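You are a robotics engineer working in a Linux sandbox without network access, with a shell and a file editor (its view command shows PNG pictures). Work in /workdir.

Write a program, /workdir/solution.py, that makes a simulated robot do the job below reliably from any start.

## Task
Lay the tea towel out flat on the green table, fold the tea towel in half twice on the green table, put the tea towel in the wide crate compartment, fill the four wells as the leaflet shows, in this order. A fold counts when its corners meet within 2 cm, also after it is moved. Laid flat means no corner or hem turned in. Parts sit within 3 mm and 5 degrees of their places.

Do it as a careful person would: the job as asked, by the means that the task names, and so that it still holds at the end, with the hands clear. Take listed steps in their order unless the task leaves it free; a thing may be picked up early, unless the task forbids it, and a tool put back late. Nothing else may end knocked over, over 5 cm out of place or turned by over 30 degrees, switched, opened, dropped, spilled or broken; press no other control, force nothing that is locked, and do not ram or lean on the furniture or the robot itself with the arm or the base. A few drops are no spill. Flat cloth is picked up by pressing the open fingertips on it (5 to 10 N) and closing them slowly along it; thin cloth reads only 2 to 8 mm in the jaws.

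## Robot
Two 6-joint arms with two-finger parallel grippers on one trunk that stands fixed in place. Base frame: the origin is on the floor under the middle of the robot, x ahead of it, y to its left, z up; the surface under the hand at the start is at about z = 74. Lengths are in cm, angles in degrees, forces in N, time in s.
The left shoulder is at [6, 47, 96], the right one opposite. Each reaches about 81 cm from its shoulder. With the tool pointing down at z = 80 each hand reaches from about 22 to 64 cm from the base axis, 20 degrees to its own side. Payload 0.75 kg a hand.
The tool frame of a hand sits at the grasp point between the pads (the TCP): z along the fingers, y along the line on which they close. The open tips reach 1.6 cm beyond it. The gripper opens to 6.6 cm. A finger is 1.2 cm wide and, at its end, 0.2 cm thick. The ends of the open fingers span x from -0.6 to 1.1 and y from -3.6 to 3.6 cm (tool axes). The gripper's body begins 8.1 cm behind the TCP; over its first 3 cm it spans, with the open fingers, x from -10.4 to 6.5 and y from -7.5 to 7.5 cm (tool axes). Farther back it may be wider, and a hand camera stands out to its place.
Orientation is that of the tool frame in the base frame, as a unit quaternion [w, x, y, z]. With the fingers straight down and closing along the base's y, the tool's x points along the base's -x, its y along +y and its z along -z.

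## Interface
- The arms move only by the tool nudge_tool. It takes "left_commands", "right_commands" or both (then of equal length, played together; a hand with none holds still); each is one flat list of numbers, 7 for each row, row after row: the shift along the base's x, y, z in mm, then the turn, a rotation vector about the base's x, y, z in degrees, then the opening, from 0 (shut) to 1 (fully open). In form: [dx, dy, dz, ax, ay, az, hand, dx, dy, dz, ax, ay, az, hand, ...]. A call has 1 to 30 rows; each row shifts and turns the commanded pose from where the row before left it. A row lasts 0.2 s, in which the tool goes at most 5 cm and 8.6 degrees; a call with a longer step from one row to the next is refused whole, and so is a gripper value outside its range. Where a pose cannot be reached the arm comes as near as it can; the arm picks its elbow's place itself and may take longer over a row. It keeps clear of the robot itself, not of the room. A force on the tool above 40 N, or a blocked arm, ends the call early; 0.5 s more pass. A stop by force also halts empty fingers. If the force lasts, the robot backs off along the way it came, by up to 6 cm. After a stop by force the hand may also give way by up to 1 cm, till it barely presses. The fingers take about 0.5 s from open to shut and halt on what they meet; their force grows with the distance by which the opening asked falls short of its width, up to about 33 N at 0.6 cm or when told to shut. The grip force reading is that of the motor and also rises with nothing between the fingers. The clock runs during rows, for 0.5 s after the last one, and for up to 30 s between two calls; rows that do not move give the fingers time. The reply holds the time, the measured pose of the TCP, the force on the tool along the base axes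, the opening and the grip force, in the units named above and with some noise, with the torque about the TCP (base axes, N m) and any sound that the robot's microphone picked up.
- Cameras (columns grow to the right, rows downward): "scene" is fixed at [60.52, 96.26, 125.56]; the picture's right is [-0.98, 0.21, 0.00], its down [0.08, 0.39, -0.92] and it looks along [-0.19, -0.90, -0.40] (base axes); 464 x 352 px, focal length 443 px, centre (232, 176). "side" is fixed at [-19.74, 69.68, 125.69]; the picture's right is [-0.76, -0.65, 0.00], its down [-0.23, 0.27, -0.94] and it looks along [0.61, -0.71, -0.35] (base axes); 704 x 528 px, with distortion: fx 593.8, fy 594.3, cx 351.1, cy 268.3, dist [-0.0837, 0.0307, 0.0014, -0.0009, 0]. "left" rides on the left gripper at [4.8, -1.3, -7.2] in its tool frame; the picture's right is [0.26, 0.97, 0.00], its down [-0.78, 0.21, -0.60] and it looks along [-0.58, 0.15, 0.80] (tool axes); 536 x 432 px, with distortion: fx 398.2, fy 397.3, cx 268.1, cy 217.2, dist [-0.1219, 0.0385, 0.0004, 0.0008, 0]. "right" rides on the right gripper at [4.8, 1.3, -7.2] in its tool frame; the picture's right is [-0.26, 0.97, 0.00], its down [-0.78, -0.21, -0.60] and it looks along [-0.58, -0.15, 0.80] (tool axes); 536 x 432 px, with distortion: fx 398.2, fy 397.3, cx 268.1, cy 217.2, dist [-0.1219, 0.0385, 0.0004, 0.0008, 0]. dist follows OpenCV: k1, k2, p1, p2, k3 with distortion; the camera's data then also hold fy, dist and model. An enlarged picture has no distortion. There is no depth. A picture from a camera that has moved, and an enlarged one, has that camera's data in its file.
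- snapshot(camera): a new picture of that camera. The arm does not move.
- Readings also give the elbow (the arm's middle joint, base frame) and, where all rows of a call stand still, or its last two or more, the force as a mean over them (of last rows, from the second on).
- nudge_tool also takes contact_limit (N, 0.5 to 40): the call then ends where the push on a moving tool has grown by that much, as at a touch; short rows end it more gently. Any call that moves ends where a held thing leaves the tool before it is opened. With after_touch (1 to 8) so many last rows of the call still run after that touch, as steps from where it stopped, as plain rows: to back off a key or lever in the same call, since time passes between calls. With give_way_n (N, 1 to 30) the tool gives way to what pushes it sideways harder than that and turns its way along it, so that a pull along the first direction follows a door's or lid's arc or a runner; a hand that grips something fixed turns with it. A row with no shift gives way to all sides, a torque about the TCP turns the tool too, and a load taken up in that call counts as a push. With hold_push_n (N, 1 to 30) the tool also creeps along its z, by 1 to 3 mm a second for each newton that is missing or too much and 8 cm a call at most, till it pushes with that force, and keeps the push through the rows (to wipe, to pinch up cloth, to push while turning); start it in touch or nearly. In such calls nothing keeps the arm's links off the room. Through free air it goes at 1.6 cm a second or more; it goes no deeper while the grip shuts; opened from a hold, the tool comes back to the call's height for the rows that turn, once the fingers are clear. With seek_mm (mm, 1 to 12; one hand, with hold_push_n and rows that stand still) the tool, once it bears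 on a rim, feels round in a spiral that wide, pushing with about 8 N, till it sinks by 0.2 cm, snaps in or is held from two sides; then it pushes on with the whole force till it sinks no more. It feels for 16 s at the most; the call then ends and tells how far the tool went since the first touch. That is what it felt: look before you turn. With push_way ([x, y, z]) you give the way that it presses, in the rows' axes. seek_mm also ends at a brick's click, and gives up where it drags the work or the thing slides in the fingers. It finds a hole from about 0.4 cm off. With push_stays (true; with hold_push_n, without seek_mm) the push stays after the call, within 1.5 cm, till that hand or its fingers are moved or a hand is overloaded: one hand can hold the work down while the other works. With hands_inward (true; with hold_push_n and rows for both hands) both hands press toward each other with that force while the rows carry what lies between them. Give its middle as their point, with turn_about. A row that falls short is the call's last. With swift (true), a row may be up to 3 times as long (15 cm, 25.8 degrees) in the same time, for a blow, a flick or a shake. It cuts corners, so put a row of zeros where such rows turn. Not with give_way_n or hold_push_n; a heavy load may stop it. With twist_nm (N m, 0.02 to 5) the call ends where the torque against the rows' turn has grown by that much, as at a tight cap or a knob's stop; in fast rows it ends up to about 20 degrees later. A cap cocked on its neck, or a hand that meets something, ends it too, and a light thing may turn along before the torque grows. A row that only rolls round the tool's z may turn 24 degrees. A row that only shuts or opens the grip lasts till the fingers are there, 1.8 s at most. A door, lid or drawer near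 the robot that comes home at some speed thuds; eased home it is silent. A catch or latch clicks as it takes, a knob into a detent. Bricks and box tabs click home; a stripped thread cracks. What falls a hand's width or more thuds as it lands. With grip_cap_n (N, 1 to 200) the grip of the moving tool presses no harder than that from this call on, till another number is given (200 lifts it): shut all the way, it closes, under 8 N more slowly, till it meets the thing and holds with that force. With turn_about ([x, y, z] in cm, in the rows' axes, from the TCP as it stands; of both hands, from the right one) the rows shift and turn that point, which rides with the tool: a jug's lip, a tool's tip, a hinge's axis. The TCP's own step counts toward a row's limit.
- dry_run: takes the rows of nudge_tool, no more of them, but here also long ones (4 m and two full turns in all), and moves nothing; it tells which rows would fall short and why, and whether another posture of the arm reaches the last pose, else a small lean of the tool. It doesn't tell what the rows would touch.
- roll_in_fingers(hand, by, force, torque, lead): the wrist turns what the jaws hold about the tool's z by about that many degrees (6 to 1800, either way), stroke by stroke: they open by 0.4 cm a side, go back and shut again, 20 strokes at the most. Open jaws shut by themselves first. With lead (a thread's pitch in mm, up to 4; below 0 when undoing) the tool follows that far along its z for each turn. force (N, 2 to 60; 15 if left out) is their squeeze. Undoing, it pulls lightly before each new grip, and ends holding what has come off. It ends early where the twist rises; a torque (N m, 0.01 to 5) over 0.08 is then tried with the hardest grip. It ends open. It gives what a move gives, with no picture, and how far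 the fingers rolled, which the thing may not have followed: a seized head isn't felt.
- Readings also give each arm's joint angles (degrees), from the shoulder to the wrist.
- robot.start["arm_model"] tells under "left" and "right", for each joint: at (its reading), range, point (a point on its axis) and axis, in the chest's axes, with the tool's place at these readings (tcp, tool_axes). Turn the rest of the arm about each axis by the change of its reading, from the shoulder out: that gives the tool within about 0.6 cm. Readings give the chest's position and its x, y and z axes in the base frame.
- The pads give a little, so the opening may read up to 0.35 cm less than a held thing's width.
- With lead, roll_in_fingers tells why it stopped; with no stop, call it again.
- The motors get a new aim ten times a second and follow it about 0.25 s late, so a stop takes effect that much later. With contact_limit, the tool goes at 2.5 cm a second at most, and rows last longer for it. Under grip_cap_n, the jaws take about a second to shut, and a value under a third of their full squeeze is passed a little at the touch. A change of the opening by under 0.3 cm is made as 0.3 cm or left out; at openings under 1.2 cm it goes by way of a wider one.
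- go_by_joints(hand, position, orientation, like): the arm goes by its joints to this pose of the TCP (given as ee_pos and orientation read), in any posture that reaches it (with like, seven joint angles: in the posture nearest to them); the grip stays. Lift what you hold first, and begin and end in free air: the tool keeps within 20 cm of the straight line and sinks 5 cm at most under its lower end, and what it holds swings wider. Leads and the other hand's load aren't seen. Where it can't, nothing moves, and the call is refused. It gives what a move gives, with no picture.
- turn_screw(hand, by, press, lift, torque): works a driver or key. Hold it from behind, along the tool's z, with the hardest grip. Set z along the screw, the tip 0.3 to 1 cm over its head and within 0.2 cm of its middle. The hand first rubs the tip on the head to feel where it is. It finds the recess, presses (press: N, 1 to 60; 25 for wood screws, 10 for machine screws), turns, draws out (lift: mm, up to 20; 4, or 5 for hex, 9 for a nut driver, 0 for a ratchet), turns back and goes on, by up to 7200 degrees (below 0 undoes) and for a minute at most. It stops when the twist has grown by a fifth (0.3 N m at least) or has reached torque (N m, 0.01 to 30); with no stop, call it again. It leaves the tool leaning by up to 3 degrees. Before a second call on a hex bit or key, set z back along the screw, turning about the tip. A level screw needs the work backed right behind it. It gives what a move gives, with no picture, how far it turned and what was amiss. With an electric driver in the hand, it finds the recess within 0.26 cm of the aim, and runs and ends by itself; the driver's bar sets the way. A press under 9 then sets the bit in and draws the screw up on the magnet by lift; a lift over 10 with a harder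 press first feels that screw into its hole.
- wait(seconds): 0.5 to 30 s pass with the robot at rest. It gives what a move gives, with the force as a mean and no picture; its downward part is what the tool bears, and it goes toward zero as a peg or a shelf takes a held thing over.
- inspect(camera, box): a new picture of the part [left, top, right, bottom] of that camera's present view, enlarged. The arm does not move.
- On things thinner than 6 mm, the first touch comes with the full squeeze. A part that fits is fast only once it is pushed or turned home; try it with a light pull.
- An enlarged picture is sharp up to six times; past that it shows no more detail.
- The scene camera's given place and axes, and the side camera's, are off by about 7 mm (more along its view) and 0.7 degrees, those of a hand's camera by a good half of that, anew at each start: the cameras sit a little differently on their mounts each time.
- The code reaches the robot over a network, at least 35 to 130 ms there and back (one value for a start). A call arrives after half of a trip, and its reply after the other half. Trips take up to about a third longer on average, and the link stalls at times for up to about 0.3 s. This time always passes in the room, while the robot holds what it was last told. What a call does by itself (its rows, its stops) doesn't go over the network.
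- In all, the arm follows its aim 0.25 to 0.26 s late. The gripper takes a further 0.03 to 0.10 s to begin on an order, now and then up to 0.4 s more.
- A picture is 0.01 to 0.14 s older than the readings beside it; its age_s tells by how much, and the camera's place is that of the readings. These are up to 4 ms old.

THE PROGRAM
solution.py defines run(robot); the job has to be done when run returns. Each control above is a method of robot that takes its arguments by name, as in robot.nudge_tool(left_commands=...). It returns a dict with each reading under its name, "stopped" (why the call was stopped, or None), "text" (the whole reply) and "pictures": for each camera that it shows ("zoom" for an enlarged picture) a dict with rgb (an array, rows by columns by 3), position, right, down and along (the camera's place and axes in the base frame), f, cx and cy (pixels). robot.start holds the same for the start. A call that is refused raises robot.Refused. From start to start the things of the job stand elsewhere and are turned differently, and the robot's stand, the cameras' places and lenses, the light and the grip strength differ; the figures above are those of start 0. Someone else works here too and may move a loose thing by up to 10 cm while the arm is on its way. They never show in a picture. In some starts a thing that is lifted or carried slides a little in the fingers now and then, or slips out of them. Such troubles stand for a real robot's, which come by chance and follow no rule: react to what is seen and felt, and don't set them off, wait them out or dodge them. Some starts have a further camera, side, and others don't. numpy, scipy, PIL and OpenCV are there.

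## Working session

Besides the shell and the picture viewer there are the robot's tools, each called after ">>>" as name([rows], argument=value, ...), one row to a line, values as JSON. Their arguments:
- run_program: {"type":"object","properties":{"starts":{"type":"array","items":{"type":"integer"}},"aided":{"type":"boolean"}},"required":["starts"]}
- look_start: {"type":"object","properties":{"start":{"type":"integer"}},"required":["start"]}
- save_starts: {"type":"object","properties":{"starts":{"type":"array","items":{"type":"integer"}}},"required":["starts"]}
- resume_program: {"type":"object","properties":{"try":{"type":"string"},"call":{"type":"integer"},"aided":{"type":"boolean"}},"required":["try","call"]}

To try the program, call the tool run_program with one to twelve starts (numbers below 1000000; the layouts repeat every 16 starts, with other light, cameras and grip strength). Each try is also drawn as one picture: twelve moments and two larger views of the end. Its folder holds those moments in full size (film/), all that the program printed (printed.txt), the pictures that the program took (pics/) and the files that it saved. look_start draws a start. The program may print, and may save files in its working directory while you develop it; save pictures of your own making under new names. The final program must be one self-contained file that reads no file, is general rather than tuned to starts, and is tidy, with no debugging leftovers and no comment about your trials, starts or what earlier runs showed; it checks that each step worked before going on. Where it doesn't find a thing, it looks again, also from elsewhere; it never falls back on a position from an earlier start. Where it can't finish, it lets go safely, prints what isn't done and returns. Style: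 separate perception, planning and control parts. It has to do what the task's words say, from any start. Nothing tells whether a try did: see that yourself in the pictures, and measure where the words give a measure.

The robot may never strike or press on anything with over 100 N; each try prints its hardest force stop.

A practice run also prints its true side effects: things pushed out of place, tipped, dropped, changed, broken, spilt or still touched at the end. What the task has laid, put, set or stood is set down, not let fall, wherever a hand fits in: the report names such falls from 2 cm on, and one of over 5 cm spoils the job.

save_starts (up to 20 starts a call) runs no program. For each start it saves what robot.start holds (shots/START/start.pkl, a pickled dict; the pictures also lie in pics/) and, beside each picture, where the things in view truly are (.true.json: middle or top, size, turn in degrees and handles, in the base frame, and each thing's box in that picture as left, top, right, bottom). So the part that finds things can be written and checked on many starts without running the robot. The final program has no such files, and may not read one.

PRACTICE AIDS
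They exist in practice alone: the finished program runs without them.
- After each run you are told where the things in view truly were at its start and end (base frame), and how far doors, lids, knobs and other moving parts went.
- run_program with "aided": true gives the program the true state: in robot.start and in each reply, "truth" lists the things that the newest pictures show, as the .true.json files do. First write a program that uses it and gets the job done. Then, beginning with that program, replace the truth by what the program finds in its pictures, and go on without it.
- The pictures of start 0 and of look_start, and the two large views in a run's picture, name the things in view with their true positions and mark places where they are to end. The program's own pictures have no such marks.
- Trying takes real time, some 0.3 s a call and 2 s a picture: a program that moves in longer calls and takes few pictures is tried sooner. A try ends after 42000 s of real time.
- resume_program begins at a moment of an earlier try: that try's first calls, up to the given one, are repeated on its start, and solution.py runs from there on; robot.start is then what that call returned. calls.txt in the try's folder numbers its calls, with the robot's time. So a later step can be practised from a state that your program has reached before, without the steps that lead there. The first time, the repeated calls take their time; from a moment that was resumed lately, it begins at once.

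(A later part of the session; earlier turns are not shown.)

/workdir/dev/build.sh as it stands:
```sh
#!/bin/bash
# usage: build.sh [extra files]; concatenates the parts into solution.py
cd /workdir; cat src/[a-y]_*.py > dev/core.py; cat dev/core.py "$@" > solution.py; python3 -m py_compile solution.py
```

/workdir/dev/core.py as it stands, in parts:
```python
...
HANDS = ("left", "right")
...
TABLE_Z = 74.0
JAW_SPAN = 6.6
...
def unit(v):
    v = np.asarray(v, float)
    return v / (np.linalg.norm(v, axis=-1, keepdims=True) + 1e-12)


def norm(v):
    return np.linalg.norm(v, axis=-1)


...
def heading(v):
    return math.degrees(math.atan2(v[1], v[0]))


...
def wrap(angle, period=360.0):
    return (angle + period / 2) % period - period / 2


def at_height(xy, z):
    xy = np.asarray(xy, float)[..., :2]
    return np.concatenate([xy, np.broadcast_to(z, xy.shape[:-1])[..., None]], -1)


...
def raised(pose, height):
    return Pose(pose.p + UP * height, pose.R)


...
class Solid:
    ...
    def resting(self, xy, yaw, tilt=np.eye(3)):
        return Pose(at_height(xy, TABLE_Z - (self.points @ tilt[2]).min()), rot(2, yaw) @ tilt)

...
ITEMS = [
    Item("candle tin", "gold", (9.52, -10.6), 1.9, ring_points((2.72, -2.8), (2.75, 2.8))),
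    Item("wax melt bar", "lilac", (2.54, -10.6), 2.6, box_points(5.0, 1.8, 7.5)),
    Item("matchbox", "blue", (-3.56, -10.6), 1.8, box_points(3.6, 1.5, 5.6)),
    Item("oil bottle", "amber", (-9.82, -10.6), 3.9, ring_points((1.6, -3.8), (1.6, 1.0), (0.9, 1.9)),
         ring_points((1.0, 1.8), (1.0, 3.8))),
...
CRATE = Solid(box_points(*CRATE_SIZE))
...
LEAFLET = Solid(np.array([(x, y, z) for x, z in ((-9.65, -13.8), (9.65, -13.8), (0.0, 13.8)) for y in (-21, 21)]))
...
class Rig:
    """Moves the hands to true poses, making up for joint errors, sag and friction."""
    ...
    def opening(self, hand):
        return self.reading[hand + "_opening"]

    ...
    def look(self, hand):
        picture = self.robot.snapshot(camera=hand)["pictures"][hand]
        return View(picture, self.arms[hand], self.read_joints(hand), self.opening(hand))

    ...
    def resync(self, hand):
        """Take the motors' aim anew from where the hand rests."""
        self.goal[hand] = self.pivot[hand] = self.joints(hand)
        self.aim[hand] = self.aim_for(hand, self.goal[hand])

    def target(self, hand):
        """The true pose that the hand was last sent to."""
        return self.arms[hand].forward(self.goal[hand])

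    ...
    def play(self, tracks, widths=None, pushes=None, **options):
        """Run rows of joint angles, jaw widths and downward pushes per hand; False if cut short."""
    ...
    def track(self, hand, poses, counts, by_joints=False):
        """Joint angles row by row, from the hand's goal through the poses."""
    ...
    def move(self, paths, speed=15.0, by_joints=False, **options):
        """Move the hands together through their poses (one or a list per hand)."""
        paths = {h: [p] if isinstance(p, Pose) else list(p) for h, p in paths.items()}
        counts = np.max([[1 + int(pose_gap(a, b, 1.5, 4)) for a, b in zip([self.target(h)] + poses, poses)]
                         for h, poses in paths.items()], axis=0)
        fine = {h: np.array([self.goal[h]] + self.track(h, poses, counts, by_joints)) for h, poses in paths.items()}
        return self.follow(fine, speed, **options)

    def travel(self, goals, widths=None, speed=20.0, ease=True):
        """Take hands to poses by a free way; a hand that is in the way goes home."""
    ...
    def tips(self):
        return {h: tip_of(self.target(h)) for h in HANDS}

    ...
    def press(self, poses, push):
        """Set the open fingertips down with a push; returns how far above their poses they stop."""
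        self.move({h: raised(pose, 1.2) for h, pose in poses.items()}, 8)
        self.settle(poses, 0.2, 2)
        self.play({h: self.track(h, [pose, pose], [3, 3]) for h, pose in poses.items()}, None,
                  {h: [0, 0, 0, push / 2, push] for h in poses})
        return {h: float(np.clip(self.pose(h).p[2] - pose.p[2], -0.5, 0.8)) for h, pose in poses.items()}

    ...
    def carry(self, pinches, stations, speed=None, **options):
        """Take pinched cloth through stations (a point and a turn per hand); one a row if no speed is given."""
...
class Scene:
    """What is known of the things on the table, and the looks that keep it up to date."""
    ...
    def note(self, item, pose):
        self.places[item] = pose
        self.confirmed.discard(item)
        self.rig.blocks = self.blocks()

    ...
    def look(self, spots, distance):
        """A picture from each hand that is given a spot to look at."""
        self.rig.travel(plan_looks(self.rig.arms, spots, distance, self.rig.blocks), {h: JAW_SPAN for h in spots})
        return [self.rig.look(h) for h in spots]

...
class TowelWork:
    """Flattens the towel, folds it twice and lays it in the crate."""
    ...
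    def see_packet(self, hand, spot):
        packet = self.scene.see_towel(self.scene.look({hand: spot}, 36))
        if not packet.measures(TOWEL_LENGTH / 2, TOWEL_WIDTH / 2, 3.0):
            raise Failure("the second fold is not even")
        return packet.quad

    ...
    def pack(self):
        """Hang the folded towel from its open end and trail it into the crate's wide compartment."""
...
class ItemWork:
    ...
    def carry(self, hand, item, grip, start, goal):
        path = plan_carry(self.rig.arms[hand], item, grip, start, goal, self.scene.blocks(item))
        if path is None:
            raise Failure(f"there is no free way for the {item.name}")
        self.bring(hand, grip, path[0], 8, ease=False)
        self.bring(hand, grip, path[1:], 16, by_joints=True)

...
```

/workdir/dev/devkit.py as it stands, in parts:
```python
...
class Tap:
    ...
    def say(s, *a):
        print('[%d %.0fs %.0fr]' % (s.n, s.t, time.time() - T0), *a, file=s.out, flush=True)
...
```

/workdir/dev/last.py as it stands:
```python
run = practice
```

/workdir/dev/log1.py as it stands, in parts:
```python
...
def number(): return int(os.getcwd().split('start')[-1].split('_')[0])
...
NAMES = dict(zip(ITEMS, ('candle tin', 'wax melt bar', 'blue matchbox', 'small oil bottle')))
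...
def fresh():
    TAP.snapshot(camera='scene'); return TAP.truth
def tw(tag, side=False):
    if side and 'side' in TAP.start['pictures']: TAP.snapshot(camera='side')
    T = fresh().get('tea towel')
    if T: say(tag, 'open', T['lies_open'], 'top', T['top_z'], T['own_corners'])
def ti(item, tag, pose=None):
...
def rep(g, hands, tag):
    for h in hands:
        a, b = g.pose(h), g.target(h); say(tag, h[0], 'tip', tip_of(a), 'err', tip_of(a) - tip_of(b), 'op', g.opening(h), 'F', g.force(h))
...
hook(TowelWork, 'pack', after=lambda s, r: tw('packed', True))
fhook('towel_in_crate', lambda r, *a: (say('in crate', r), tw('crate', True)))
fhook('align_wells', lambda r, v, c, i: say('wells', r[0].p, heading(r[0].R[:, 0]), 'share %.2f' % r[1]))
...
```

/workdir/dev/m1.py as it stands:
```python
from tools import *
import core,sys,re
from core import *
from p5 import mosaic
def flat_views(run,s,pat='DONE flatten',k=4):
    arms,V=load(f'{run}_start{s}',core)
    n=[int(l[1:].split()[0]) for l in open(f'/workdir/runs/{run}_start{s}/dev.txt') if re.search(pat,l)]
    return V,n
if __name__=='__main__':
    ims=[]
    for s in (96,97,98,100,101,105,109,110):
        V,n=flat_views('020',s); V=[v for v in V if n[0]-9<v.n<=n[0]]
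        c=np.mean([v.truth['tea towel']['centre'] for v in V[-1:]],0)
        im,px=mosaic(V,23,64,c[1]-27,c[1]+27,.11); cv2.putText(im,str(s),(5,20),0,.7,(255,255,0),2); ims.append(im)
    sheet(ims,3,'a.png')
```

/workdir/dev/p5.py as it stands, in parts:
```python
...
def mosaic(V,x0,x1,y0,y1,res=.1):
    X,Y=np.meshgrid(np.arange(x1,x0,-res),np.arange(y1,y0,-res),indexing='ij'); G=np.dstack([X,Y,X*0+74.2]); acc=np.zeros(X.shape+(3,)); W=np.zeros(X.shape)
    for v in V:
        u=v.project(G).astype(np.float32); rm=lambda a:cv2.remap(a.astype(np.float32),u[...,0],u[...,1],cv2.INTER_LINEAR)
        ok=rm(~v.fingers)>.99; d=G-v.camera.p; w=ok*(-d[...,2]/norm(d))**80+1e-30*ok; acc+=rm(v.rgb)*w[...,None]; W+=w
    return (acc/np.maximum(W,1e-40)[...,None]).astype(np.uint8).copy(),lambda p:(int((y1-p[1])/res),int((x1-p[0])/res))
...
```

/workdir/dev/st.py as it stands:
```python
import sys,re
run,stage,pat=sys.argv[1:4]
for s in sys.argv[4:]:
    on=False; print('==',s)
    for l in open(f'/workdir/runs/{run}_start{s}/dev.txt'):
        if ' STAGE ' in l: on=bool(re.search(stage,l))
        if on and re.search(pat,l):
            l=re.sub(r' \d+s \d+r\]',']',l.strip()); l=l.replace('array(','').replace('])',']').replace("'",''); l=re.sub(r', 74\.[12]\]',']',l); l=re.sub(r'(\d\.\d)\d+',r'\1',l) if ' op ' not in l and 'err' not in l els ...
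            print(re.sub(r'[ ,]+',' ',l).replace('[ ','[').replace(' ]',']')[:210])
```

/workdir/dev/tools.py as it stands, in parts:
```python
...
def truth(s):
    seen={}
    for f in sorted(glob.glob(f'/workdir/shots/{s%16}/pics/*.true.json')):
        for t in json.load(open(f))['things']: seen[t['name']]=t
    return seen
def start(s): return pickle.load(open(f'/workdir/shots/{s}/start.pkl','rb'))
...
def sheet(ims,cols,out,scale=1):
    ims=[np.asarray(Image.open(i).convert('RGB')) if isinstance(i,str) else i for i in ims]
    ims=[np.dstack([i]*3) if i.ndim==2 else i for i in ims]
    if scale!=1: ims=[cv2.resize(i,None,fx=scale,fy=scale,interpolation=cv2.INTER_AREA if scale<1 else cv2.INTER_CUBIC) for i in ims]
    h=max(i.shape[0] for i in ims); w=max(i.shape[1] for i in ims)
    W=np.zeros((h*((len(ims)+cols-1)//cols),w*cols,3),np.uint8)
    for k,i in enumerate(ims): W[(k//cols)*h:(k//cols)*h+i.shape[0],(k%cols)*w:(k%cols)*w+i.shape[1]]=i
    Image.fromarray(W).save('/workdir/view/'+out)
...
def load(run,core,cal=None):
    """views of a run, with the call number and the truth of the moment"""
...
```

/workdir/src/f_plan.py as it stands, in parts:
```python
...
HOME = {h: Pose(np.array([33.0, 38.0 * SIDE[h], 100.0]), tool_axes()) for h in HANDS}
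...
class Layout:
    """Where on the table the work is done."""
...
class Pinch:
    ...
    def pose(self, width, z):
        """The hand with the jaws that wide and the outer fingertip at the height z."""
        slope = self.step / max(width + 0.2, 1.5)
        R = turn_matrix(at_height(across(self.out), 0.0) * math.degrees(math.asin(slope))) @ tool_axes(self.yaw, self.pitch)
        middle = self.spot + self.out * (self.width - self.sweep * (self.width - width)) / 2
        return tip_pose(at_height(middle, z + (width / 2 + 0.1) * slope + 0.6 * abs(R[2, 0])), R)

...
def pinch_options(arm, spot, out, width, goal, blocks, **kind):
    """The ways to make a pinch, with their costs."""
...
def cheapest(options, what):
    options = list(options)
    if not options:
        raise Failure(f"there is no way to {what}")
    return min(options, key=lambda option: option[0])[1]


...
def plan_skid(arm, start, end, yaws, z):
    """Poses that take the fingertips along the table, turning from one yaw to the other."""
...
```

```bash
cd /workdir/dev; cat > m4.py <<'E'
from m1 import *
ims=[]
for s in (96,97,100,109,110,101):
    V,n=flat_views('020',s,'STAGE pack'); _,m=flat_views('020',s,'in crate'); _,p=flat_views('020',s,'pinched r'); p=[k for k in p if k>n[0]][0]
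    W=[v for v in V if n[0]<v.n<=m[0]]
    a=[v for v in W if v.n<p][-1]; b=[v for v in W if v.n>p][0]
    for v in (a,b,W[-1]):
        im=v.rgb.copy(); cv2.putText(im,f'{s} {v.n}',(5,30),0,1,(255,255,0),2); ims.append(im)
sheet([ims[j*3+i] for i in range(3) for j in range(6)],6,'a.png',.6)
E
python3 m4.py
```

```text
(no output)
```

View /workdir/view/a.png

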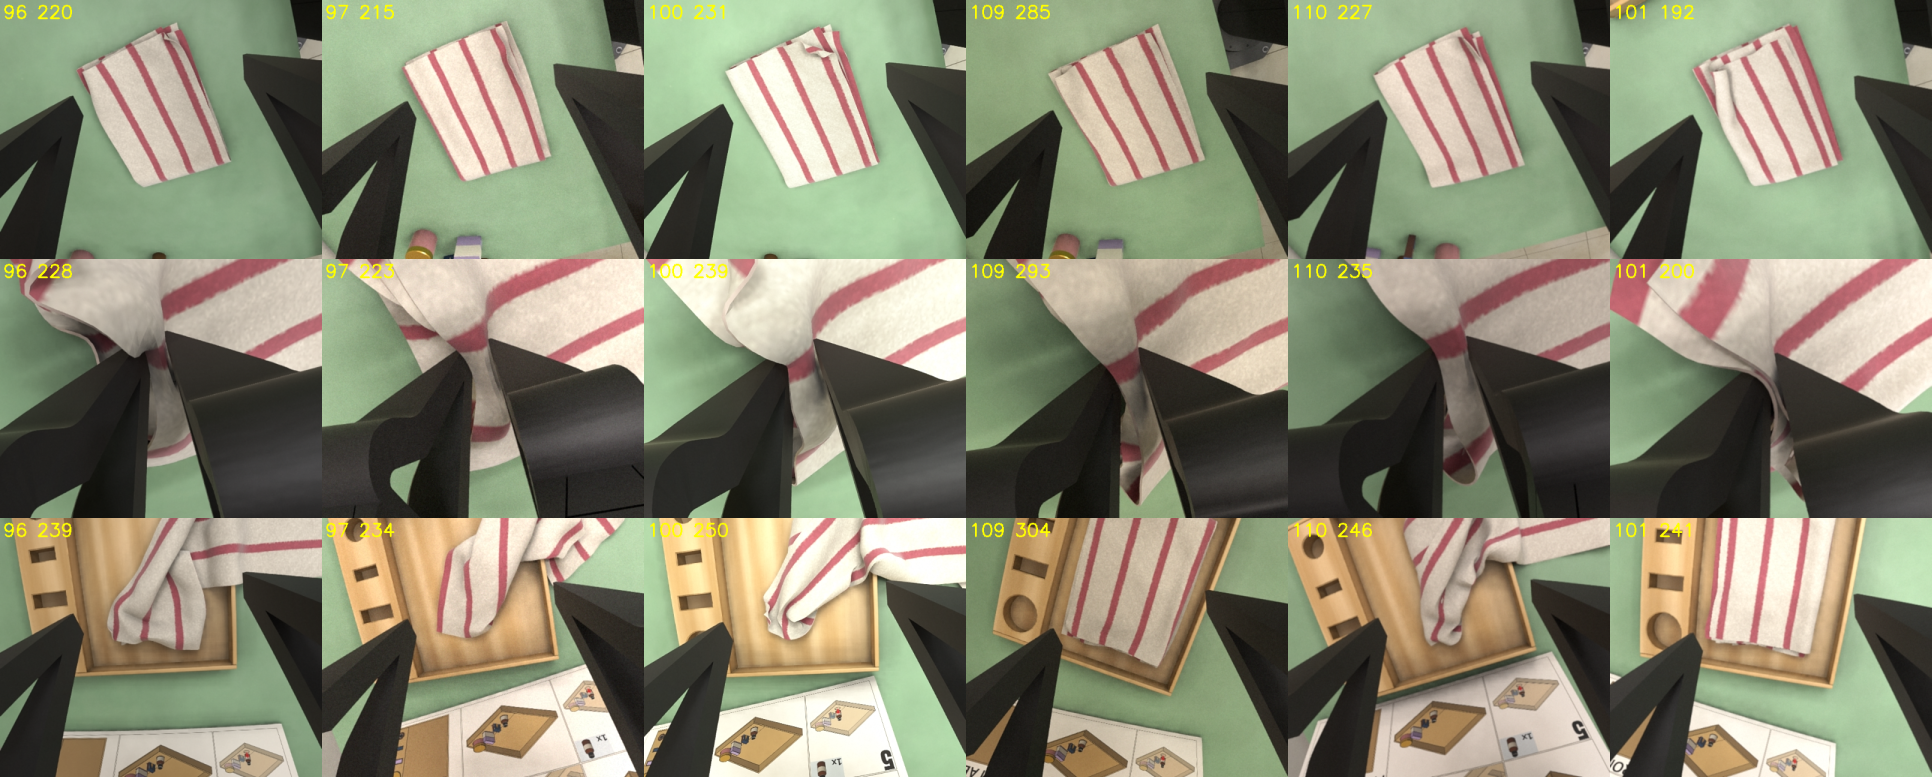

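```bash
cd /workdir/dev; cat > res.py <<'E'


# ---- resuming
import re
def restore(robot, run):
    """Rig and scene as they were at the resumed call of that run."""
    global TAP
    TAP = robot; s = number(); folder = f'/workdir/runs/{run}_start{s}/'
    first = pickle.load(open(f'/workdir/shots/{s % 16}/start.pkl', 'rb'))
    robot.start = dict(first, **robot.wait(seconds=0.5)); robot.start['pictures'] = {'side': 0} if os.path.exists(folder + 'pics/000_side.png') else {}
    rig = Rig(robot)
    for h, e in pickle.load(open(folder + 'cal.pkl', 'rb')).items():
        rig.arms[h].errors = e; rig.resync(h); rig.width[h] = JAW_SPAN if rig.opening(h) > 6.2 else rig.opening(h) * (rig.opening(h) > 1.5)
    scene = Scene(rig); text = open(folder + 'dev.txt').read()
    v = [float(x) for x in re.findall(r'-?\d+\.?\d*(?:e-?\d+)?', re.search(r'\] crate (.*)', text).group(1))]
    scene.crate = CRATE.resting(v[:2], v[3]); scene.leaflet = LEAFLET.resting(v[4:6], 0); scene.layout = Layout(v[7], v[8], scene.crate)
    T = fresh(); scene.off = np.mean([[float(x) for x in m.split()] for m in re.findall(r'picked .* est err \[(.*?)\]', text)[:4]] or [[.5, 0, 0]], 0) * [1, 1, 0]
    for it in ITEMS:
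        if NAMES[it] in T: scene.note(it, it.resting(np.add(T[NAMES[it]]['centre'], scene.off), T[NAMES[it]]['yaw']))
    scene.towel_centre = np.array(T['tea towel']['centre'][:2])
    say('restored', scene.off); tw('start')
    return rig, scene
def corners(scene):
    return np.array(fresh()['tea towel']['own_corners']) + scene.off
def spread(C):
    C = np.array(C); return norm(C[:, None] - C).max()
E
cat > x1.py <<'E'
def iron(rig, scene):
    C = corners(scene); c = C.mean(0)
    for i in np.argsort(-C[:, 2])[:3]:
        h = 'left' if C[i, 1] > c[1] else 'right'; out = unit(unit((C[i] - C[i - 1])[:2]) + unit((C[i] - C[(i + 1) % 4])[:2])); arm = rig.arms[h]
        yaw = heading(C[i] - arm.shoulder); spot = C[i, :2] - out * 0.5
        P = plan_skid(arm, spot, spot, (yaw, yaw), TABLE_Z + .2)[0]
        for push, secs in ((6, 0), (12, 6)):
            rig.travel(dict(HOME, **{h: raised(P, 4)}), {h: 1.0}, ease=False); rig.press({h: P}, push); tw('pressing %d' % i)
            if secs: rig.reading = rig.robot.wait(seconds=secs)
            rig.resync(h); rig.move({h: raised(P, 4)}, 8); tw('pressed %d %d %d' % (i, push, secs))
        o = 'right' if h == 'left' else 'left'
        W = plan_skid(arm, C[i, :2] - out * 6, C[i, :2] + out * 2, (yaw, yaw), TABLE_Z + .2)
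        pin = C[i, :2] - out * 28; yo = heading(pin - rig.arms[o].shoulder[:2]); Q = plan_skid(rig.arms[o], pin, pin, (yo, yo), TABLE_Z + .2)[0]
        rig.travel({h: raised(W[0], 3), o: raised(Q, 3)}, {h: 1.5, o: 5}, ease=False); rig.press({o: Q}, 12); lv = rig.press({h: W[0]}, 3)[h]
        rig.play({h: rig.track(h, [raised(p, lv) for p in W[1:]], [1] * (len(W) - 1))}, None, {h: [2]}); rep(rig, HANDS, 'wiped')
        for k in HANDS: rig.resync(k)
        rig.move({k: raised(rig.target(k), 4) for k in HANDS}, 8); tw('wiped %d' % i)
def take(rig, scene, kind):
    work = TowelWork(rig, scene); goal = scene.layout.packet
    packet = work.see_packet('right', goal - [0, 3]); arm = rig.arms['right']
    turn = wrap(heading(scene.crate.R[:, 0]) + 180 - heading(packet.leftward))
    depth, width, sweep, step = kind
    spot = packet.ends['right'] + packet.leftward * depth
    pinch = cheapest(pinch_options(arm, spot, -packet.leftward, width, turn, rig.blocks, sweep=sweep, step=step), 'x')
    pinch.inset = np.array([0, depth - (1 - sweep) * width / 2]); pinch.spot_after = 0
    rig.pinch({'right': pinch}); return {'right': pinch}
def main(robot):
    rig, scene = restore(robot, '020')
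    if fresh()['tea towel']['lies_open'] > .8: return iron(rig, scene)
    kind = {96: (5.6, 6.5, 1, .4), 100: (7.2, 6.4, 0, 0), 110: (5.6, 6.5, 1, .4), 109: (7.2, 6.4, 0, 0)}[number()]
    work = TowelWork(rig, scene); work.take_packet = lambda q: take(rig, scene, kind); scene.towel = namedtuple('T', 'quad')(None)
    work.pack()
E
./build.sh dev/devkit.py dev/log1.py dev/res.py dev/x1.py dev/last.py; sed -n '150,156p;212,222p' ../runs/020_start97/calls.txt | cut -c1-120; for s in 96 100 110; do grep -n -m1 -A1 'STAGE pack' ../runs/020_start$s/dev.txt | cut -c1-60; done; ls ../runs/020_start96/pics | head -5
```

```text
150 216.2 s nudge_tool
151 216.3 s snapshot
152 216.7 s snapshot
153 216.8 s snapshot
154 220.6 s nudge_tool
155 221.9 s nudge_tool
156 222.9 s nudge_tool
212 315.6 s nudge_tool
213 319.1 s nudge_tool
214 322.7 s nudge_tool
215 322.8 s snapshot
216 323.1 s snapshot
217 323.2 s snapshot
218 326.8 s nudge_tool
219 328.2 s nudge_tool
220 330.0 s nudge_tool
221 332.5 s nudge_tool
222 333.5 s nudge_tool
70:[212 310s 1865r] STAGE pack
71-[220 328s 1956r] seen [[33.7, -9.2], [49.7, -8.6], [50.0,
70:[223 330s 1824r] STAGE pack
71-[231 348s 1922r] seen [[32.8, -9.3], [49.8, -9.2], [49.1,
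68:[219 332s 1873r] STAGE pack
69-[227 350s 1970r] seen [[33.0, -9.3], [49.8, -8.5], [49.6,
000_left.json
000_left.png
000_right.json
000_right.png
000_scene.json
```

>>> resume_program(try="020_start97", call=153, aided=true)

```text
start 97: the program ran to its end; ended at 343 s after 87 calls; force stops 0; side effects: none; picture: runs/021_start97/film.png
truly, at the start (base frame, cm): tea towel middle [45.1, -7.6, 75.8], its own corners [[36.3, -1.5, 74.1], [44.1, -1.4, 74.1], [51.6, 3.2, 74.1], [53.2, -23.7, 74.2]], 29% lying open; green table top [54.9, -19.0, 74.0], turned 90.0 degrees; wide crate compartment top [42.0, -45.5, 74.5], turned -90.0 degrees; candle tin middle [57.5, 0.9, 76.8], turned 67.0 degrees; wax melt bar middle [54.2, 16.1, 77.7], turned 75.0 degrees; blue matchbox middle [39.7, 16.6, 76.8], turned -89.0 degrees; small oil bottle middle [34.4, 24.8, 77.8], turned -76.0 degrees; gift crate middle [42.0, -49.0, 75.8], turned -90.0 degrees; leaflet middle [70.7, -44.4, 87.3], turned -80.0 degrees
truly, at the end (base frame, cm): tea towel middle [43.1, -2.1, 74.1], its own corners [[27.8, -25.1, 75.1], [58.6, -23.4, 75.1], [58.8, 20.3, 74.4], [28.6, 20.0, 74.5]], 96% lying open; green table top [54.9, -19.0, 74.0], turned 90.0 degrees; wide crate compartment top [42.0, -45.5, 74.5], turned -90.0 degrees; candle tin middle [63.9, 25.7, 76.8], turned 68.0 degrees; wax melt bar middle [54.1, 28.3, 77.7], turned 165.0 degrees; blue matchbox middle [60.5, 32.8, 76.8], turned 0.0 degrees; small oil bottle middle [54.0, 36.7, 77.8], turned -60.0 degrees
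```

>>> resume_program(try="020_start100", call=233, aided=true)

```text
start 100: the program ran to its end; ended at 391 s after 29 calls; force stops 0; side effects: none; picture: runs/022_start100/film.png
truly, at the start (base frame, cm): tea towel middle [43.8, -0.7, 75.9], its own corners [[40.7, 9.6, 74.1], [47.0, 5.1, 74.1], [60.6, -2.7, 74.1], [37.7, -12.9, 74.1]], 26% lying open; green table top [54.9, -14.0, 74.0], turned 90.0 degrees; wide crate compartment top [42.0, -40.5, 74.5], turned -90.0 degrees; candle tin middle [64.4, 16.4, 76.8], turned -4.0 degrees; wax melt bar middle [56.0, 16.7, 77.7], turned 164.0 degrees; blue matchbox middle [50.9, 38.7, 76.8], turned 65.0 degrees; small oil bottle middle [30.1, 7.4, 77.8], turned 166.0 degrees; gift crate middle [42.0, -44.0, 75.8], turned -90.0 degrees
truly, at the end (base frame, cm): tea towel middle [38.6, -30.7, 76.0], its own corners [[29.3, -18.7, 74.1], [29.4, -19.9, 74.1], [40.8, -37.5, 74.6], [49.7, -44.3, 76.0]], 30% lying open; green table top [54.9, -14.0, 74.0], turned 90.0 degrees; wide crate compartment top [42.0, -40.5, 74.5], turned -90.0 degrees; candle tin middle [60.8, 37.3, 76.8], turned 45.0 degrees; wax melt bar middle [54.6, 33.5, 77.7], turned 165.0 degrees; blue matchbox middle [54.6, 41.0, 76.8], turned 92.0 degrees; small oil bottle middle [61.1, 29.8, 77.8], turned 159.0 degrees; gift crate middle [42.0, -44.0, 75.8], turned -90.0 degrees; leaflet middle [71.5, -48.3, 87.3], turned -78.0 degrees
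 File "solution.py", line 2042, in g
    r = f(self, *a, **k)
  File "solution.py", line 1801, in pack
    raise Failure("the towel does not lie folded inside the compartment")
<run_path>.Failure: the towel does not lie folded inside the compartment
```

```bash
ls /workdir/runs | tail -3
```

```text
020_start98
021_start97
022_start100
```

```bash
cd /workdir/runs; sed -E 's/,//g' 021_start97/dev.txt | cut -c1-150; sed -E 's/,//g' 022_start100/dev.txt | cut -c1-150 | head -16
```

```text
[2 218s 846r] restored [ 0.08 -0.01 -0.  ]
[3 218s 847r] start open 0.99 top 76.0 [[28.0 -25.2 75.8] [57.6 -24.3 76.0] [58.2 20.0 74.9] [26.9 19.8 74.5]]
[11 227s 887r] pressing 1 open 0.99 top 75.8 [[28.0 -25.2 75.8] [57.6 -25.0 74.1] [58.2 20.0 74.9] [26.9 19.8 74.5]]
[13 228s 897r] pressed 1 6 0 open 0.99 top 75.8 [[28.0 -25.2 75.8] [58.0 -24.8 75.1] [58.2 20.0 74.9] [26.9 19.8 74.5]]
[18 234s 916r] pressing 1 open 0.99 top 75.8 [[28.0 -25.2 75.8] [58.3 -24.9 74.1] [58.2 20.0 74.9] [26.9 19.8 74.5]]
[21 242s 986r] pressed 1 12 6 open 0.99 top 75.8 [[28.0 -25.2 75.8] [58.1 -24.8 75.0] [58.2 20.0 74.9] [26.9 19.8 74.5]]
[31 259s 1060r] wiped l tip [37.54 -4.51 73.78] err [-0.18  0.17 -0.48] op 4.99 F [ 2.4 -6.3 10.7]
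[31 259s 1060r] wiped r tip [ 59.19 -24.87  74.57] err [0.08 0.84 0.41] op 1.52 F [-14.5  -3.2   3.6]
[33 260s 1069r] wiped 1 open 0.99 top 75.8 [[28.0 -25.2 75.8] [58.1 -24.8 75.0] [58.2 20.0 74.9] [26.9 19.8 74.5]]
[38 269s 1104r] pressing 0 open 0.99 top 75.0 [[27.2 -25.3 74.1] [58.1 -24.8 75.0] [58.2 20.0 74.9] [26.9 19.8 74.5]]
[40 271s 1113r] pressed 0 6 0 open 0.99 top 75.2 [[27.5 -25.3 75.1] [58.1 -24.8 75.0] [58.2 20.0 74.9] [26.9 19.8 74.5]]
[45 276s 1136r] pressing 0 open 0.99 top 75.0 [[27.1 -25.3 74.1] [58.1 -24.8 75.0] [58.2 20.0 74.9] [26.9 19.8 74.5]]
[48 284s 1198r] pressed 0 12 6 open 0.99 top 75.1 [[27.4 -25.3 75.1] [58.1 -24.8 75.0] [58.2 20.0 74.9] [26.9 19.8 74.5]]
[57 300s 1276r] wiped l tip [47.17 -4.53 73.92] err [-0.16  0.34 -0.49] op 4.99 F [-1.4  3.4  9.1]
[57 300s 1276r] wiped r tip [ 26.86 -26.69  74.24] err [ 0.16 -0.04  0.01] op 1.54 F [ 2.9  4.  -5.4]
[59 302s 1286r] wiped 0 open 0.98 top 75.1 [[27.1 -25.5 75.1] [57.8 -24.8 75.0] [58.1 19.8 75.0] [26.8 19.7 74.5]]
[65 310s 1314r] pressing 2 open 0.98 top 75.1 [[27.1 -25.5 75.1] [57.8 -24.8 75.0] [57.9 19.9 74.1] [26.8 19.7 74.5]]
[67 311s 1322r] pressed 2 6 0 open 0.98 top 75.1 [[27.1 -25.5 75.1] [57.8 -24.8 75.0] [58.1 19.9 74.7] [26.8 19.7 74.5]]
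[72 317s 1342r] pressing 2 open 0.98 top 75.1 [[27.1 -25.5 75.1] [57.8 -24.8 75.0] [57.9 19.9 74.0] [26.8 19.7 74.5]]
[75 325s 1390r] pressed 2 12 6 open 0.98 top 75.1 [[27.1 -25.5 75.1] [57.8 -24.8 75.0] [58.1 19.9 74.6] [26.8 19.7 74.5]]
[85 341s 1481r] wiped l tip [59.5  21.19 73.77] err [-0.2  -0.22 -0.05] op 1.5 F [-15.1   7.    3.1]
[85 341s 1481r] wiped r tip [38.09  0.55 74.12] err [-0.33  0.28 -0.08] op 5.01 F [2.6 3.9 5.9]
[87 343s 1491r] wiped 2 open 0.96 top 75.1 [[27.8 -25.1 75.1] [58.6 -23.4 75.1] [58.8 20.3 74.4] [28.6 20.0 74.5]]
[2 350s 1612r] restored [-0.24  0.42 -0.  ]
[3 350s 1613r] start open 0.26 top 77.0 [[33.4 -9.2 74.1] [32.6 -8.0 74.5] [34.9 -9.5 74.7] [36.0 -6.9 77.0]]
[4 350s 1614r] STAGE pack
[6 351s 1618r] seen [[32.8 -9.3] [49.8 -9.1] [49.1 13.9] [32.8 14.1]] L [22.98 23.39] W [17.05 16.3 ] rag 0.9 area 393
[8 351s 1621r] is open 0.26 top 77.0 [[33.4 -9.2 74.1] [32.6 -8.0 74.5] [34.9 -9.5 74.7] [36.0 -6.9 77.0]]
[8 351s 1621r] pinch [('r' array([41.19 -2.02]) 1 0 array([0. 4.]))]
[15 369s 1738r] pinched r tip [41.38 -5.2  76.86] err [0.14 0.03 0.16] op 0.18 F [ 3.7  3.1 -5.5]
[17 369s 1742r] pinched open 0.24 top 77.3 [[33.2 -9.1 74.1] [32.4 -7.8 74.4] [34.2 -9.4 74.7] [36.0 -8.7 76.0]]
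[20 382s 1840r] held r tip [ 49.85 -39.83  75.84] err [-0.11  0.35  0.14] op 0.18 F [0.9 0.9 3.6]
[21 382s 1842r] held open 0.3 top 80.6 [[29.3 -18.7 74.1] [29.4 -19.8 74.1] [40.8 -37.5 74.6] [50.3 -43.8 76.1]]
[27 390s 1880r] in crate [209.16000000000005 10.120000000000003]
[29 390s 1882r] crate open 0.3 top 80.4 [[29.3 -18.7 74.1] [29.4 -19.9 74.1] [40.8 -37.5 74.6] [49.7 -44.3 76.0]]
[29 390s 1882r] FAILURE the towel does not lie folded inside the compartment ['_run_code' '<module>' 'practice' 'main' 'pack']
[29 390s 1882r] Traceback (most recent call last):
  File "solution.py" line 2017 in practice
    main(tap)
```

```bash
cd /workdir/dev; cat > x2.py <<'E'
def scoop(rig, k, push=7.0, rows=8, looks=(3, 5, 7)):
    h = k.arm.hand; z = TABLE_Z + 0.2
    rig.travel({h: k.pose(k.width, z + 4)}, {h: k.width}, ease=False)
    level = rig.press({h: k.pose(k.width, z)}, push)[h]; rig.look(h); say('level', level)
    widths = [*np.linspace(k.width, 0, rows + 1), 0, 0]
    track = rig.track(h, [k.pose(max(0.4, w), z + level) for w in [k.width] + widths[:-1]], [1] * (rows + 3))
    cuts = [0, *looks, rows + 3]
    for a, b in zip(cuts, cuts[1:]):
        rig.play({h: track[a:b]}, {h: widths[a:b]}, {h: [push]}, grip_cap_n=200); rig.look(h); rep(rig, [h], 'closing')
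    rig.move({h: k.pose(0.4, z + 2.5)}, 7, ease=False); rig.look(h); rep(rig, [h], 'pinched'); tw('pinched')
def main(robot):
    rig, scene = restore(robot, '020')
    work = TowelWork(rig, scene); goal = scene.layout.packet
    packet = work.see_packet('right', goal - [0, 3]); arm = rig.arms['right']
    depth, width, sweep, step = 5.6, 6.5, 1, .4
    spot = packet.ends['right'] + packet.leftward * depth
    k = cheapest(pinch_options(arm, spot, -packet.leftward, width, 0, rig.blocks, sweep=sweep, step=step), 'x')
    scoop(rig, k); start = rig.tips()['right'][:2]
    for xy, z in ((start + [0, 2], 8), (start + [0, 8], 20), (start + [0, 6], 26)):
        rig.carry({'right': k}, [{'right': (at_height(xy, 74.5 + z), 0)}], 12); rep(rig, ['right'], 'up'); tw('up'); rig.look('right')
E
./build.sh dev/devkit.py dev/log1.py dev/res.py dev/x2.py dev/last.py
```

```text
(no output)
```

>>> resume_program(try="020_start100", call=233, aided=true)

```text
start 100: the program ran to its end; ended at 375 s after 32 calls; force stops 0; side effects: gs towel is still touched; picture: runs/023_start100/film.png
truly, at the start (base frame, cm): tea towel middle [43.8, -0.7, 75.9], its own corners [[40.7, 9.6, 74.1], [47.0, 5.1, 74.1], [60.6, -2.7, 74.1], [37.7, -12.9, 74.1]], 26% lying open; green table top [54.9, -14.0, 74.0], turned 90.0 degrees; wide crate compartment top [42.0, -40.5, 74.5], turned -90.0 degrees; candle tin middle [64.4, 16.4, 76.8], turned -4.0 degrees; wax melt bar middle [56.0, 16.7, 77.7], turned 164.0 degrees; blue matchbox middle [50.9, 38.7, 76.8], turned 65.0 degrees; small oil bottle middle [30.1, 7.4, 77.8], turned 166.0 degrees; gift crate middle [42.0, -44.0, 75.8], turned -90.0 degrees
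truly, at the end (base frame, cm): tea towel middle [42.2, 2.4, 93.1], its own corners [[37.0, -2.1, 97.4], [36.0, -1.8, 97.7], [36.0, -2.0, 99.5], [35.3, 0.1, 101.7]], 7% lying open; green table top [54.9, -14.0, 74.0], turned 90.0 degrees; wide crate compartment top [42.0, -40.5, 74.5], turned -90.0 degrees; candle tin middle [60.8, 37.3, 76.8], turned 45.0 degrees; wax melt bar middle [54.6, 33.5, 77.7], turned 165.0 degrees; blue matchbox middle [54.6, 41.0, 76.8], turned 92.0 degrees; small oil bottle middle [61.1, 29.8, 77.8], turned 159.0 degrees
```

```bash
cd /workdir/dev; cat > last.sh <<'E'
#!/bin/bash
d=$(ls -d /workdir/runs/* | tail -1); echo $d; sed -E 's/,//g; s/ [0-9]+s [0-9]+r\]/]/; s/ +/ /g' $d/dev.txt | cut -c1-140 | tail -n +${2:-6}
python3 - <<P
from tools import *
f=sorted(glob.glob('$d/pics/*_${1:-right}.png')); print(len(f)); sheet(f[-12:],4,'a.png',.7)
P
E
chmod +x last.sh; ./last.sh
```

```text
/workdir/runs/023_start100
[14] closing r tip [41.3 -6.22 74.35] err [0.07 0.27 0.07] op 4.88 F [-3.1 -4.8 5.5]
[16] closing r tip [41.17 -5.53 74.33] err [-0.05 0.15 0.05] op 3.18 F [-4.9 -6. 5.9]
[18] closing r tip [41.26 -4.81 74.35] err [0.06 0.06 0.07] op 1.68 F [6.6 6.2 3.4]
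[20] closing r tip [41.58 -3.92 74.35] err [ 0.39 -0.07 0.19] op 0.72 F [-1.1 -2.2 5.8]
[22] pinched r tip [41.49 -3.89 76.68] err [ 0.3 -0.04 -0.1 ] op 0.7 F [ 1.7 1.3 -4.1]
[23] pinched open 0.23 top 79.9 [[36.0 -8.2 74.8] [34.8 -7.6 75.1] [36.0 -8.6 77.2] [35.9 -6.5 79.2]]
[24] up r tip [41.1 -1.69 82.59] err [-0.09 0.16 0.09] op 0.7 F [-10.1 -13. 0.1]
[25] up open 0.19 top 86.5 [[36.3 -6.6 81.9] [35.5 -6.1 81.6] [35.6 -6.0 84.1] [35.5 -3.4 85.5]]
[27] up r tip [41.19 4.53 94.46] err [-0.01 0.38 -0.04] op 0.68 F [ 6.4 8.9 -0.2]
[28] up open 0.06 top 99.0 [[36.8 0.0 91.6] [35.9 0.4 91.8] [35.8 0.2 93.6] [35.2 2.4 95.9]]
[30] up r tip [ 41.37 2.4 100.52] err [0.17 0.25 0.02] op 0.68 F [ 3.9 7.7 -0.2]
[31] up open 0.07 top 105.1 [[37.0 -2.1 97.4] [36.0 -1.7 97.6] [36.0 -2.0 99.5] [35.3 0.1 101.7]]
10
```

View /workdir/view/a.png

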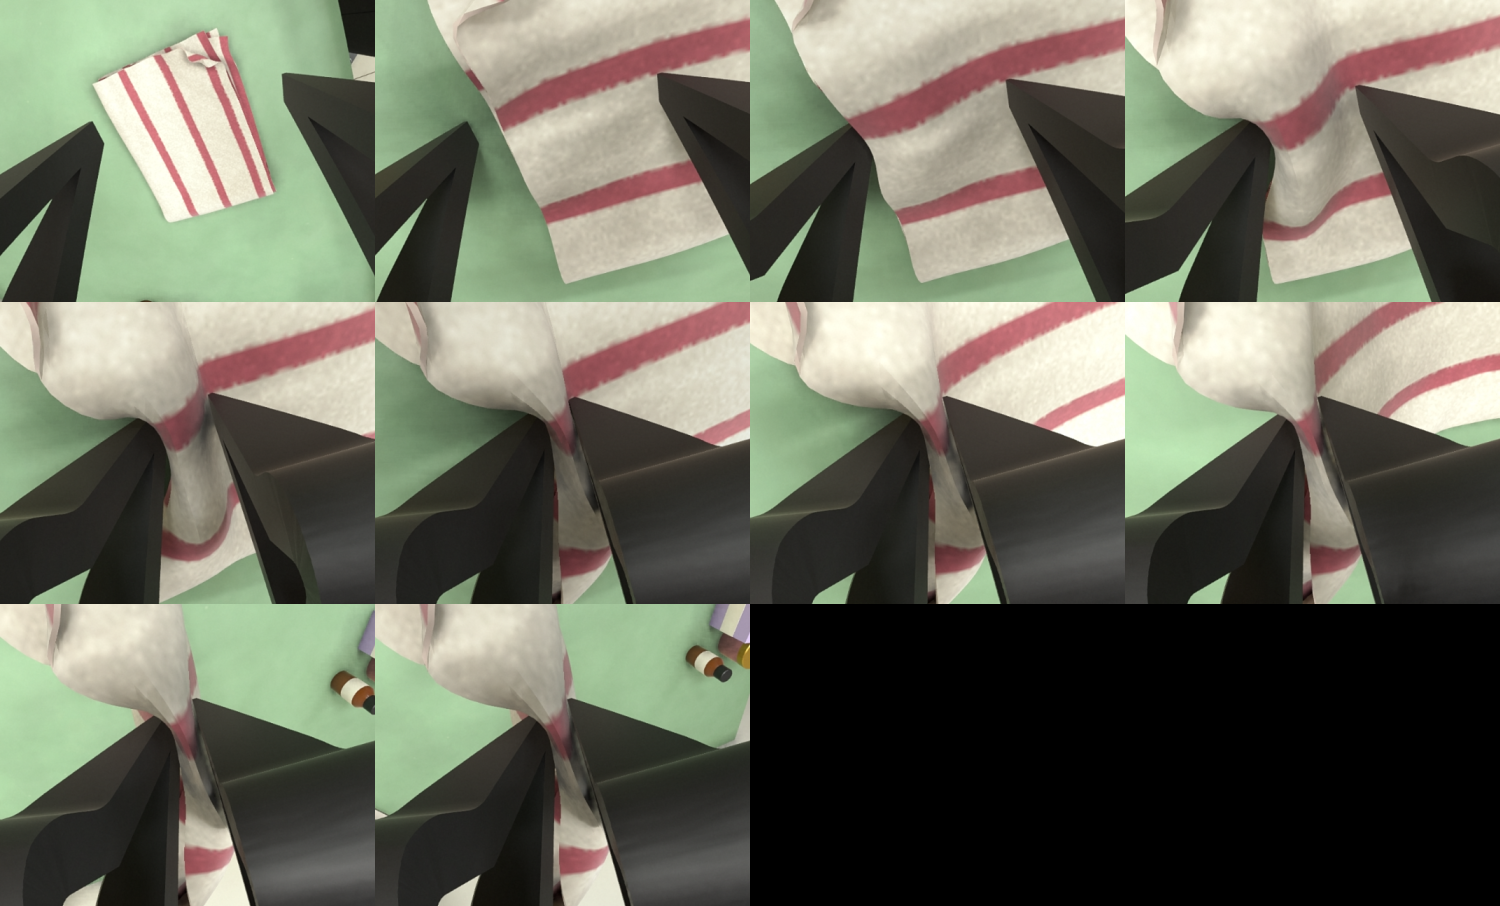

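```bash
cd /workdir/dev; cat > m5.py <<'E'
from m1 import *
import sys
run=sys.argv[1]; ims=[]
for s in sys.argv[2:]:
    V,n=flat_views(run,s,'trailed'); _,h=flat_views(run,s,'held open'); _,e=flat_views(run,s,r'\] seen'); _,p=flat_views(run,s,r'\] pinched open')
    n=n[0]; p0=[k for k in p if k<n][-1]; e0=[k for k in e if k<p0][-1]; e1=[k for k in e if k>n][0]; h=[k for k in h if k>n][0]
    W=[v for v in V if e0-6<v.n<=e0]; c=W[-1].truth['tea towel']['centre']
    im,px=mosaic(W,c[0]-22,c[0]+22,c[1]-27,c[1]+27,.1); row=[im]
    for i,q in enumerate([v for v in V if v.n>e0][0].truth['tea towel']['own_corners']): cv2.putText(im,str(i),px(q),0,.7,(0,0,255),2)
    row+=[[v for v in V if v.n<=p0 and v.arm.hand=='left'][-1].rgb,[v for v in V if v.n>n][0].rgb]
    W=[v for v in V if h<v.n<=e1]; c=[v for v in V if v.n>e1][0].truth['tea towel']['centre']
    row.append(mosaic(W,21,65,c[1]-27,c[1]+27,.1)[0]); cv2.putText(row[0],s,(5,25),0,1,(255,255,0),2); ims+=row
sheet(ims,4,'a.png',.72)
E
python3 m5.py 020 97 102 104 106; python3 st.py 020 flatten 'pinch |pinched [lr]|trailed' 97 102 104 106 | cut -c1-130 | awk '/==/{n=0} n++<11'
```

```text
== 97
[89] pinch [(l [51.0 -0.9] -16 24 [2.4 2.9]) (r [51.5 -19.6] 43 0 [2.3 3.2])]
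[95] pinched l tip [51. -0.82 76.88] err [-0.1 -0.09 -0.07] op 0.16 F [12.3 -14.2 -4.8]
[95] pinched r tip [51.44 -19.92 76.29] err [-0.2 -0.11 -0.41] op 0.21 F [7.8 4.9 -5.3]
[104] trailed open 0.3 top 95.4 [[53.4 -4.9] [22.6 -10.1] [30.0 16.3 93.3] [37.7 7.1 76.7]]
[105] pinch [(r [24.4 -7.3] 157 9 [2.9 2.4])]
[111] pinched r tip [24.65 -7.34 76.83] err [0.28 0.15 0.04] op 0.21 F [0.9 -0.2 -4.9]
[129] pinch [(l [53.5 18.0] -87 0 [2.2 3.4]) (r [55.4 -22.3] 90 -6 [2.2 3.4])]
[134] pinched l tip [53.88 18.08 76.71] err [0.15 0.04 0.01] op 0.18 F [1.5 -0.3 -3.6]
[134] pinched r tip [55.95 -22.08 76.86] err [0.27 0.23 0.1] op 0.21 F [0.9 0.6 -4.7]
== 102
[103] pinch [(l [49.6 9.3] -106 6 [2.6 2.6]) (r [26.2 8.8] 150 6 [2.4 3.5])]
[109] pinched l tip [49.98 8.97 76.91] err [0.1 -0.32 0.15] op 0.0 F [13.7 -10.1 -2.8]
[109] pinched r tip [26.24 8.55 76.91] err [0.12 -0.09 0.15] op 0.22 F [-0.5 0.7 -4.4]
[112] FAILURE a pinch missed the towel [main run flatten take_long_hem pinch]
[122] pinch [(l [49.3 10.2] -124 0 [2.5 3.2]) (r [26.3 8.9] 155 6 [2.4 3.5])]
[130] pinched l tip [49.26 9.75 76.56] err [-0.28 -0.39 -0.14] op 0.24 F [1.6 -1.3 -4.5]
[130] pinched r tip [26.46 8.89 76.65] err [0.17 0.09 -0.12] op 0.19 F [-0.9 -0.7 -5.2]
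[140] trailed open 0.2 top 95.4 [[44.6 1.4] [38.6 -10.8] [30.7 16.5 94.0] [37.1 7.8 75.1]]
[141] pinch [(r [34.6 -3.4] 104 0 [1.3 2.2])]
[147] pinched r tip [34.18 -3.45 76.7] err [-0.29 0.08 -0.] op 0.19 F [-0.7 0.6 -5.4]
== 104
[131] pinch [(l [55.9 13.3] -88 18 [3.2 2.5]) (r [36.4 9.6] 114 27 [3.2 2.5])]
[138] pinched l tip [56.09 13.08 77.03] err [-0.01 -0.24 0.14] op 0.0 F [8.8 -4.7 -4.6]
[138] pinched r tip [36.24 9.68 76.94] err [-0.05 0.07 -0.04] op 0.0 F [4.9 7. -4.9]
[141] FAILURE a pinch missed the towel [main run flatten take_long_hem pinch]
[150] pinch [(l [55.3 13.1] -75 9 [3.8 2.5]) (r [37.3 9.8] -75 -24 [3.8 2.5])]
[157] pinched l tip [55.26 13.07 76.64] err [-0.27 -0.17 -0.15] op 0.24 F [0.1 1.4 -4.7]
[157] pinched r tip [36.87 9.89 76.88] err [-0.26 0.06 -0.06] op 0.21 F [7.6 12. -4.7]
[167] trailed open 0.3 top 95.2 [[58.2 -12.1 74.8] [31.4 -1.4] [33.8 18.6 93.8] [28.3 7.4]]
[168] pinch [(r [35.2 -5.5] 79 0 [1.8 2.8])]
[175] pinched r tip [35.18 -5.56 76.78] err [0.13 -0.01 0.08] op 0.21 F [0.3 1.1 -3.9]
== 106
[126] pinch [(l [31.1 36.3] -129 0 [2.2 4.]) (r [36.3 6.3] 115 12 [2.2 4.])]
[132] pinched l tip [31.09 36.39 76.7] err [0.09 -0.1 0.] op 0.23 F [-0.5 -0.2 -5.8]
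[132] pinched r tip [36.36 6.14 76.54] err [0.17 -0.15 -0.29] op 0.3 F [0.6 1.2 -4.7]
[151] pinch [(l [36.3 24.1] -75 0 [2.2 4.]) (r [52.0 -12.6] 107 6 [2.2 4.])]
[158] pinched l tip [36.38 24.25 76.5] err [-0.15 0.02 -0.2] op 0.25 F [4.4 -2.1 -5.1]
[158] pinched r tip [52.32 -12.85 76.58] err [0.09 -0.26 -0.18] op 0.23 F [0.3 -1.5 -4.7]
[177] pinch [(l [48.9 24.7] -82 0 [2.2 4.3]) (r [52.3 -15.3] 91 0 [2.2 4.3])]
[184] pinched l tip [49.2 24.63 76.6] err [0.04 -0.1 -0.1] op 0.23 F [8.9 -4. -4.6]
[184] pinched r tip [52.46 -15.09 76.43] err [-0.12 0.25 -0.27] op 0.21 F [-0.4 -0.6 -4.8]
[203] pinch [(l [49.3 20.9] -73 0 [2.2 4.3]) (r [51.8 -18.6] 87 0 [2.2 4.3])]Traceback (most recent call last):
  File "/workdir/dev/m5.py", line 6, in <module>
    n=n[0]; p0=[k for k in p if k<n][-1]; e0=[k for k in e if k<p0][-1]; e1=[k for k in e if k>n][0]; h=[k for k in h if k>n][0]
      ~^^^
IndexError: list index out of range
```

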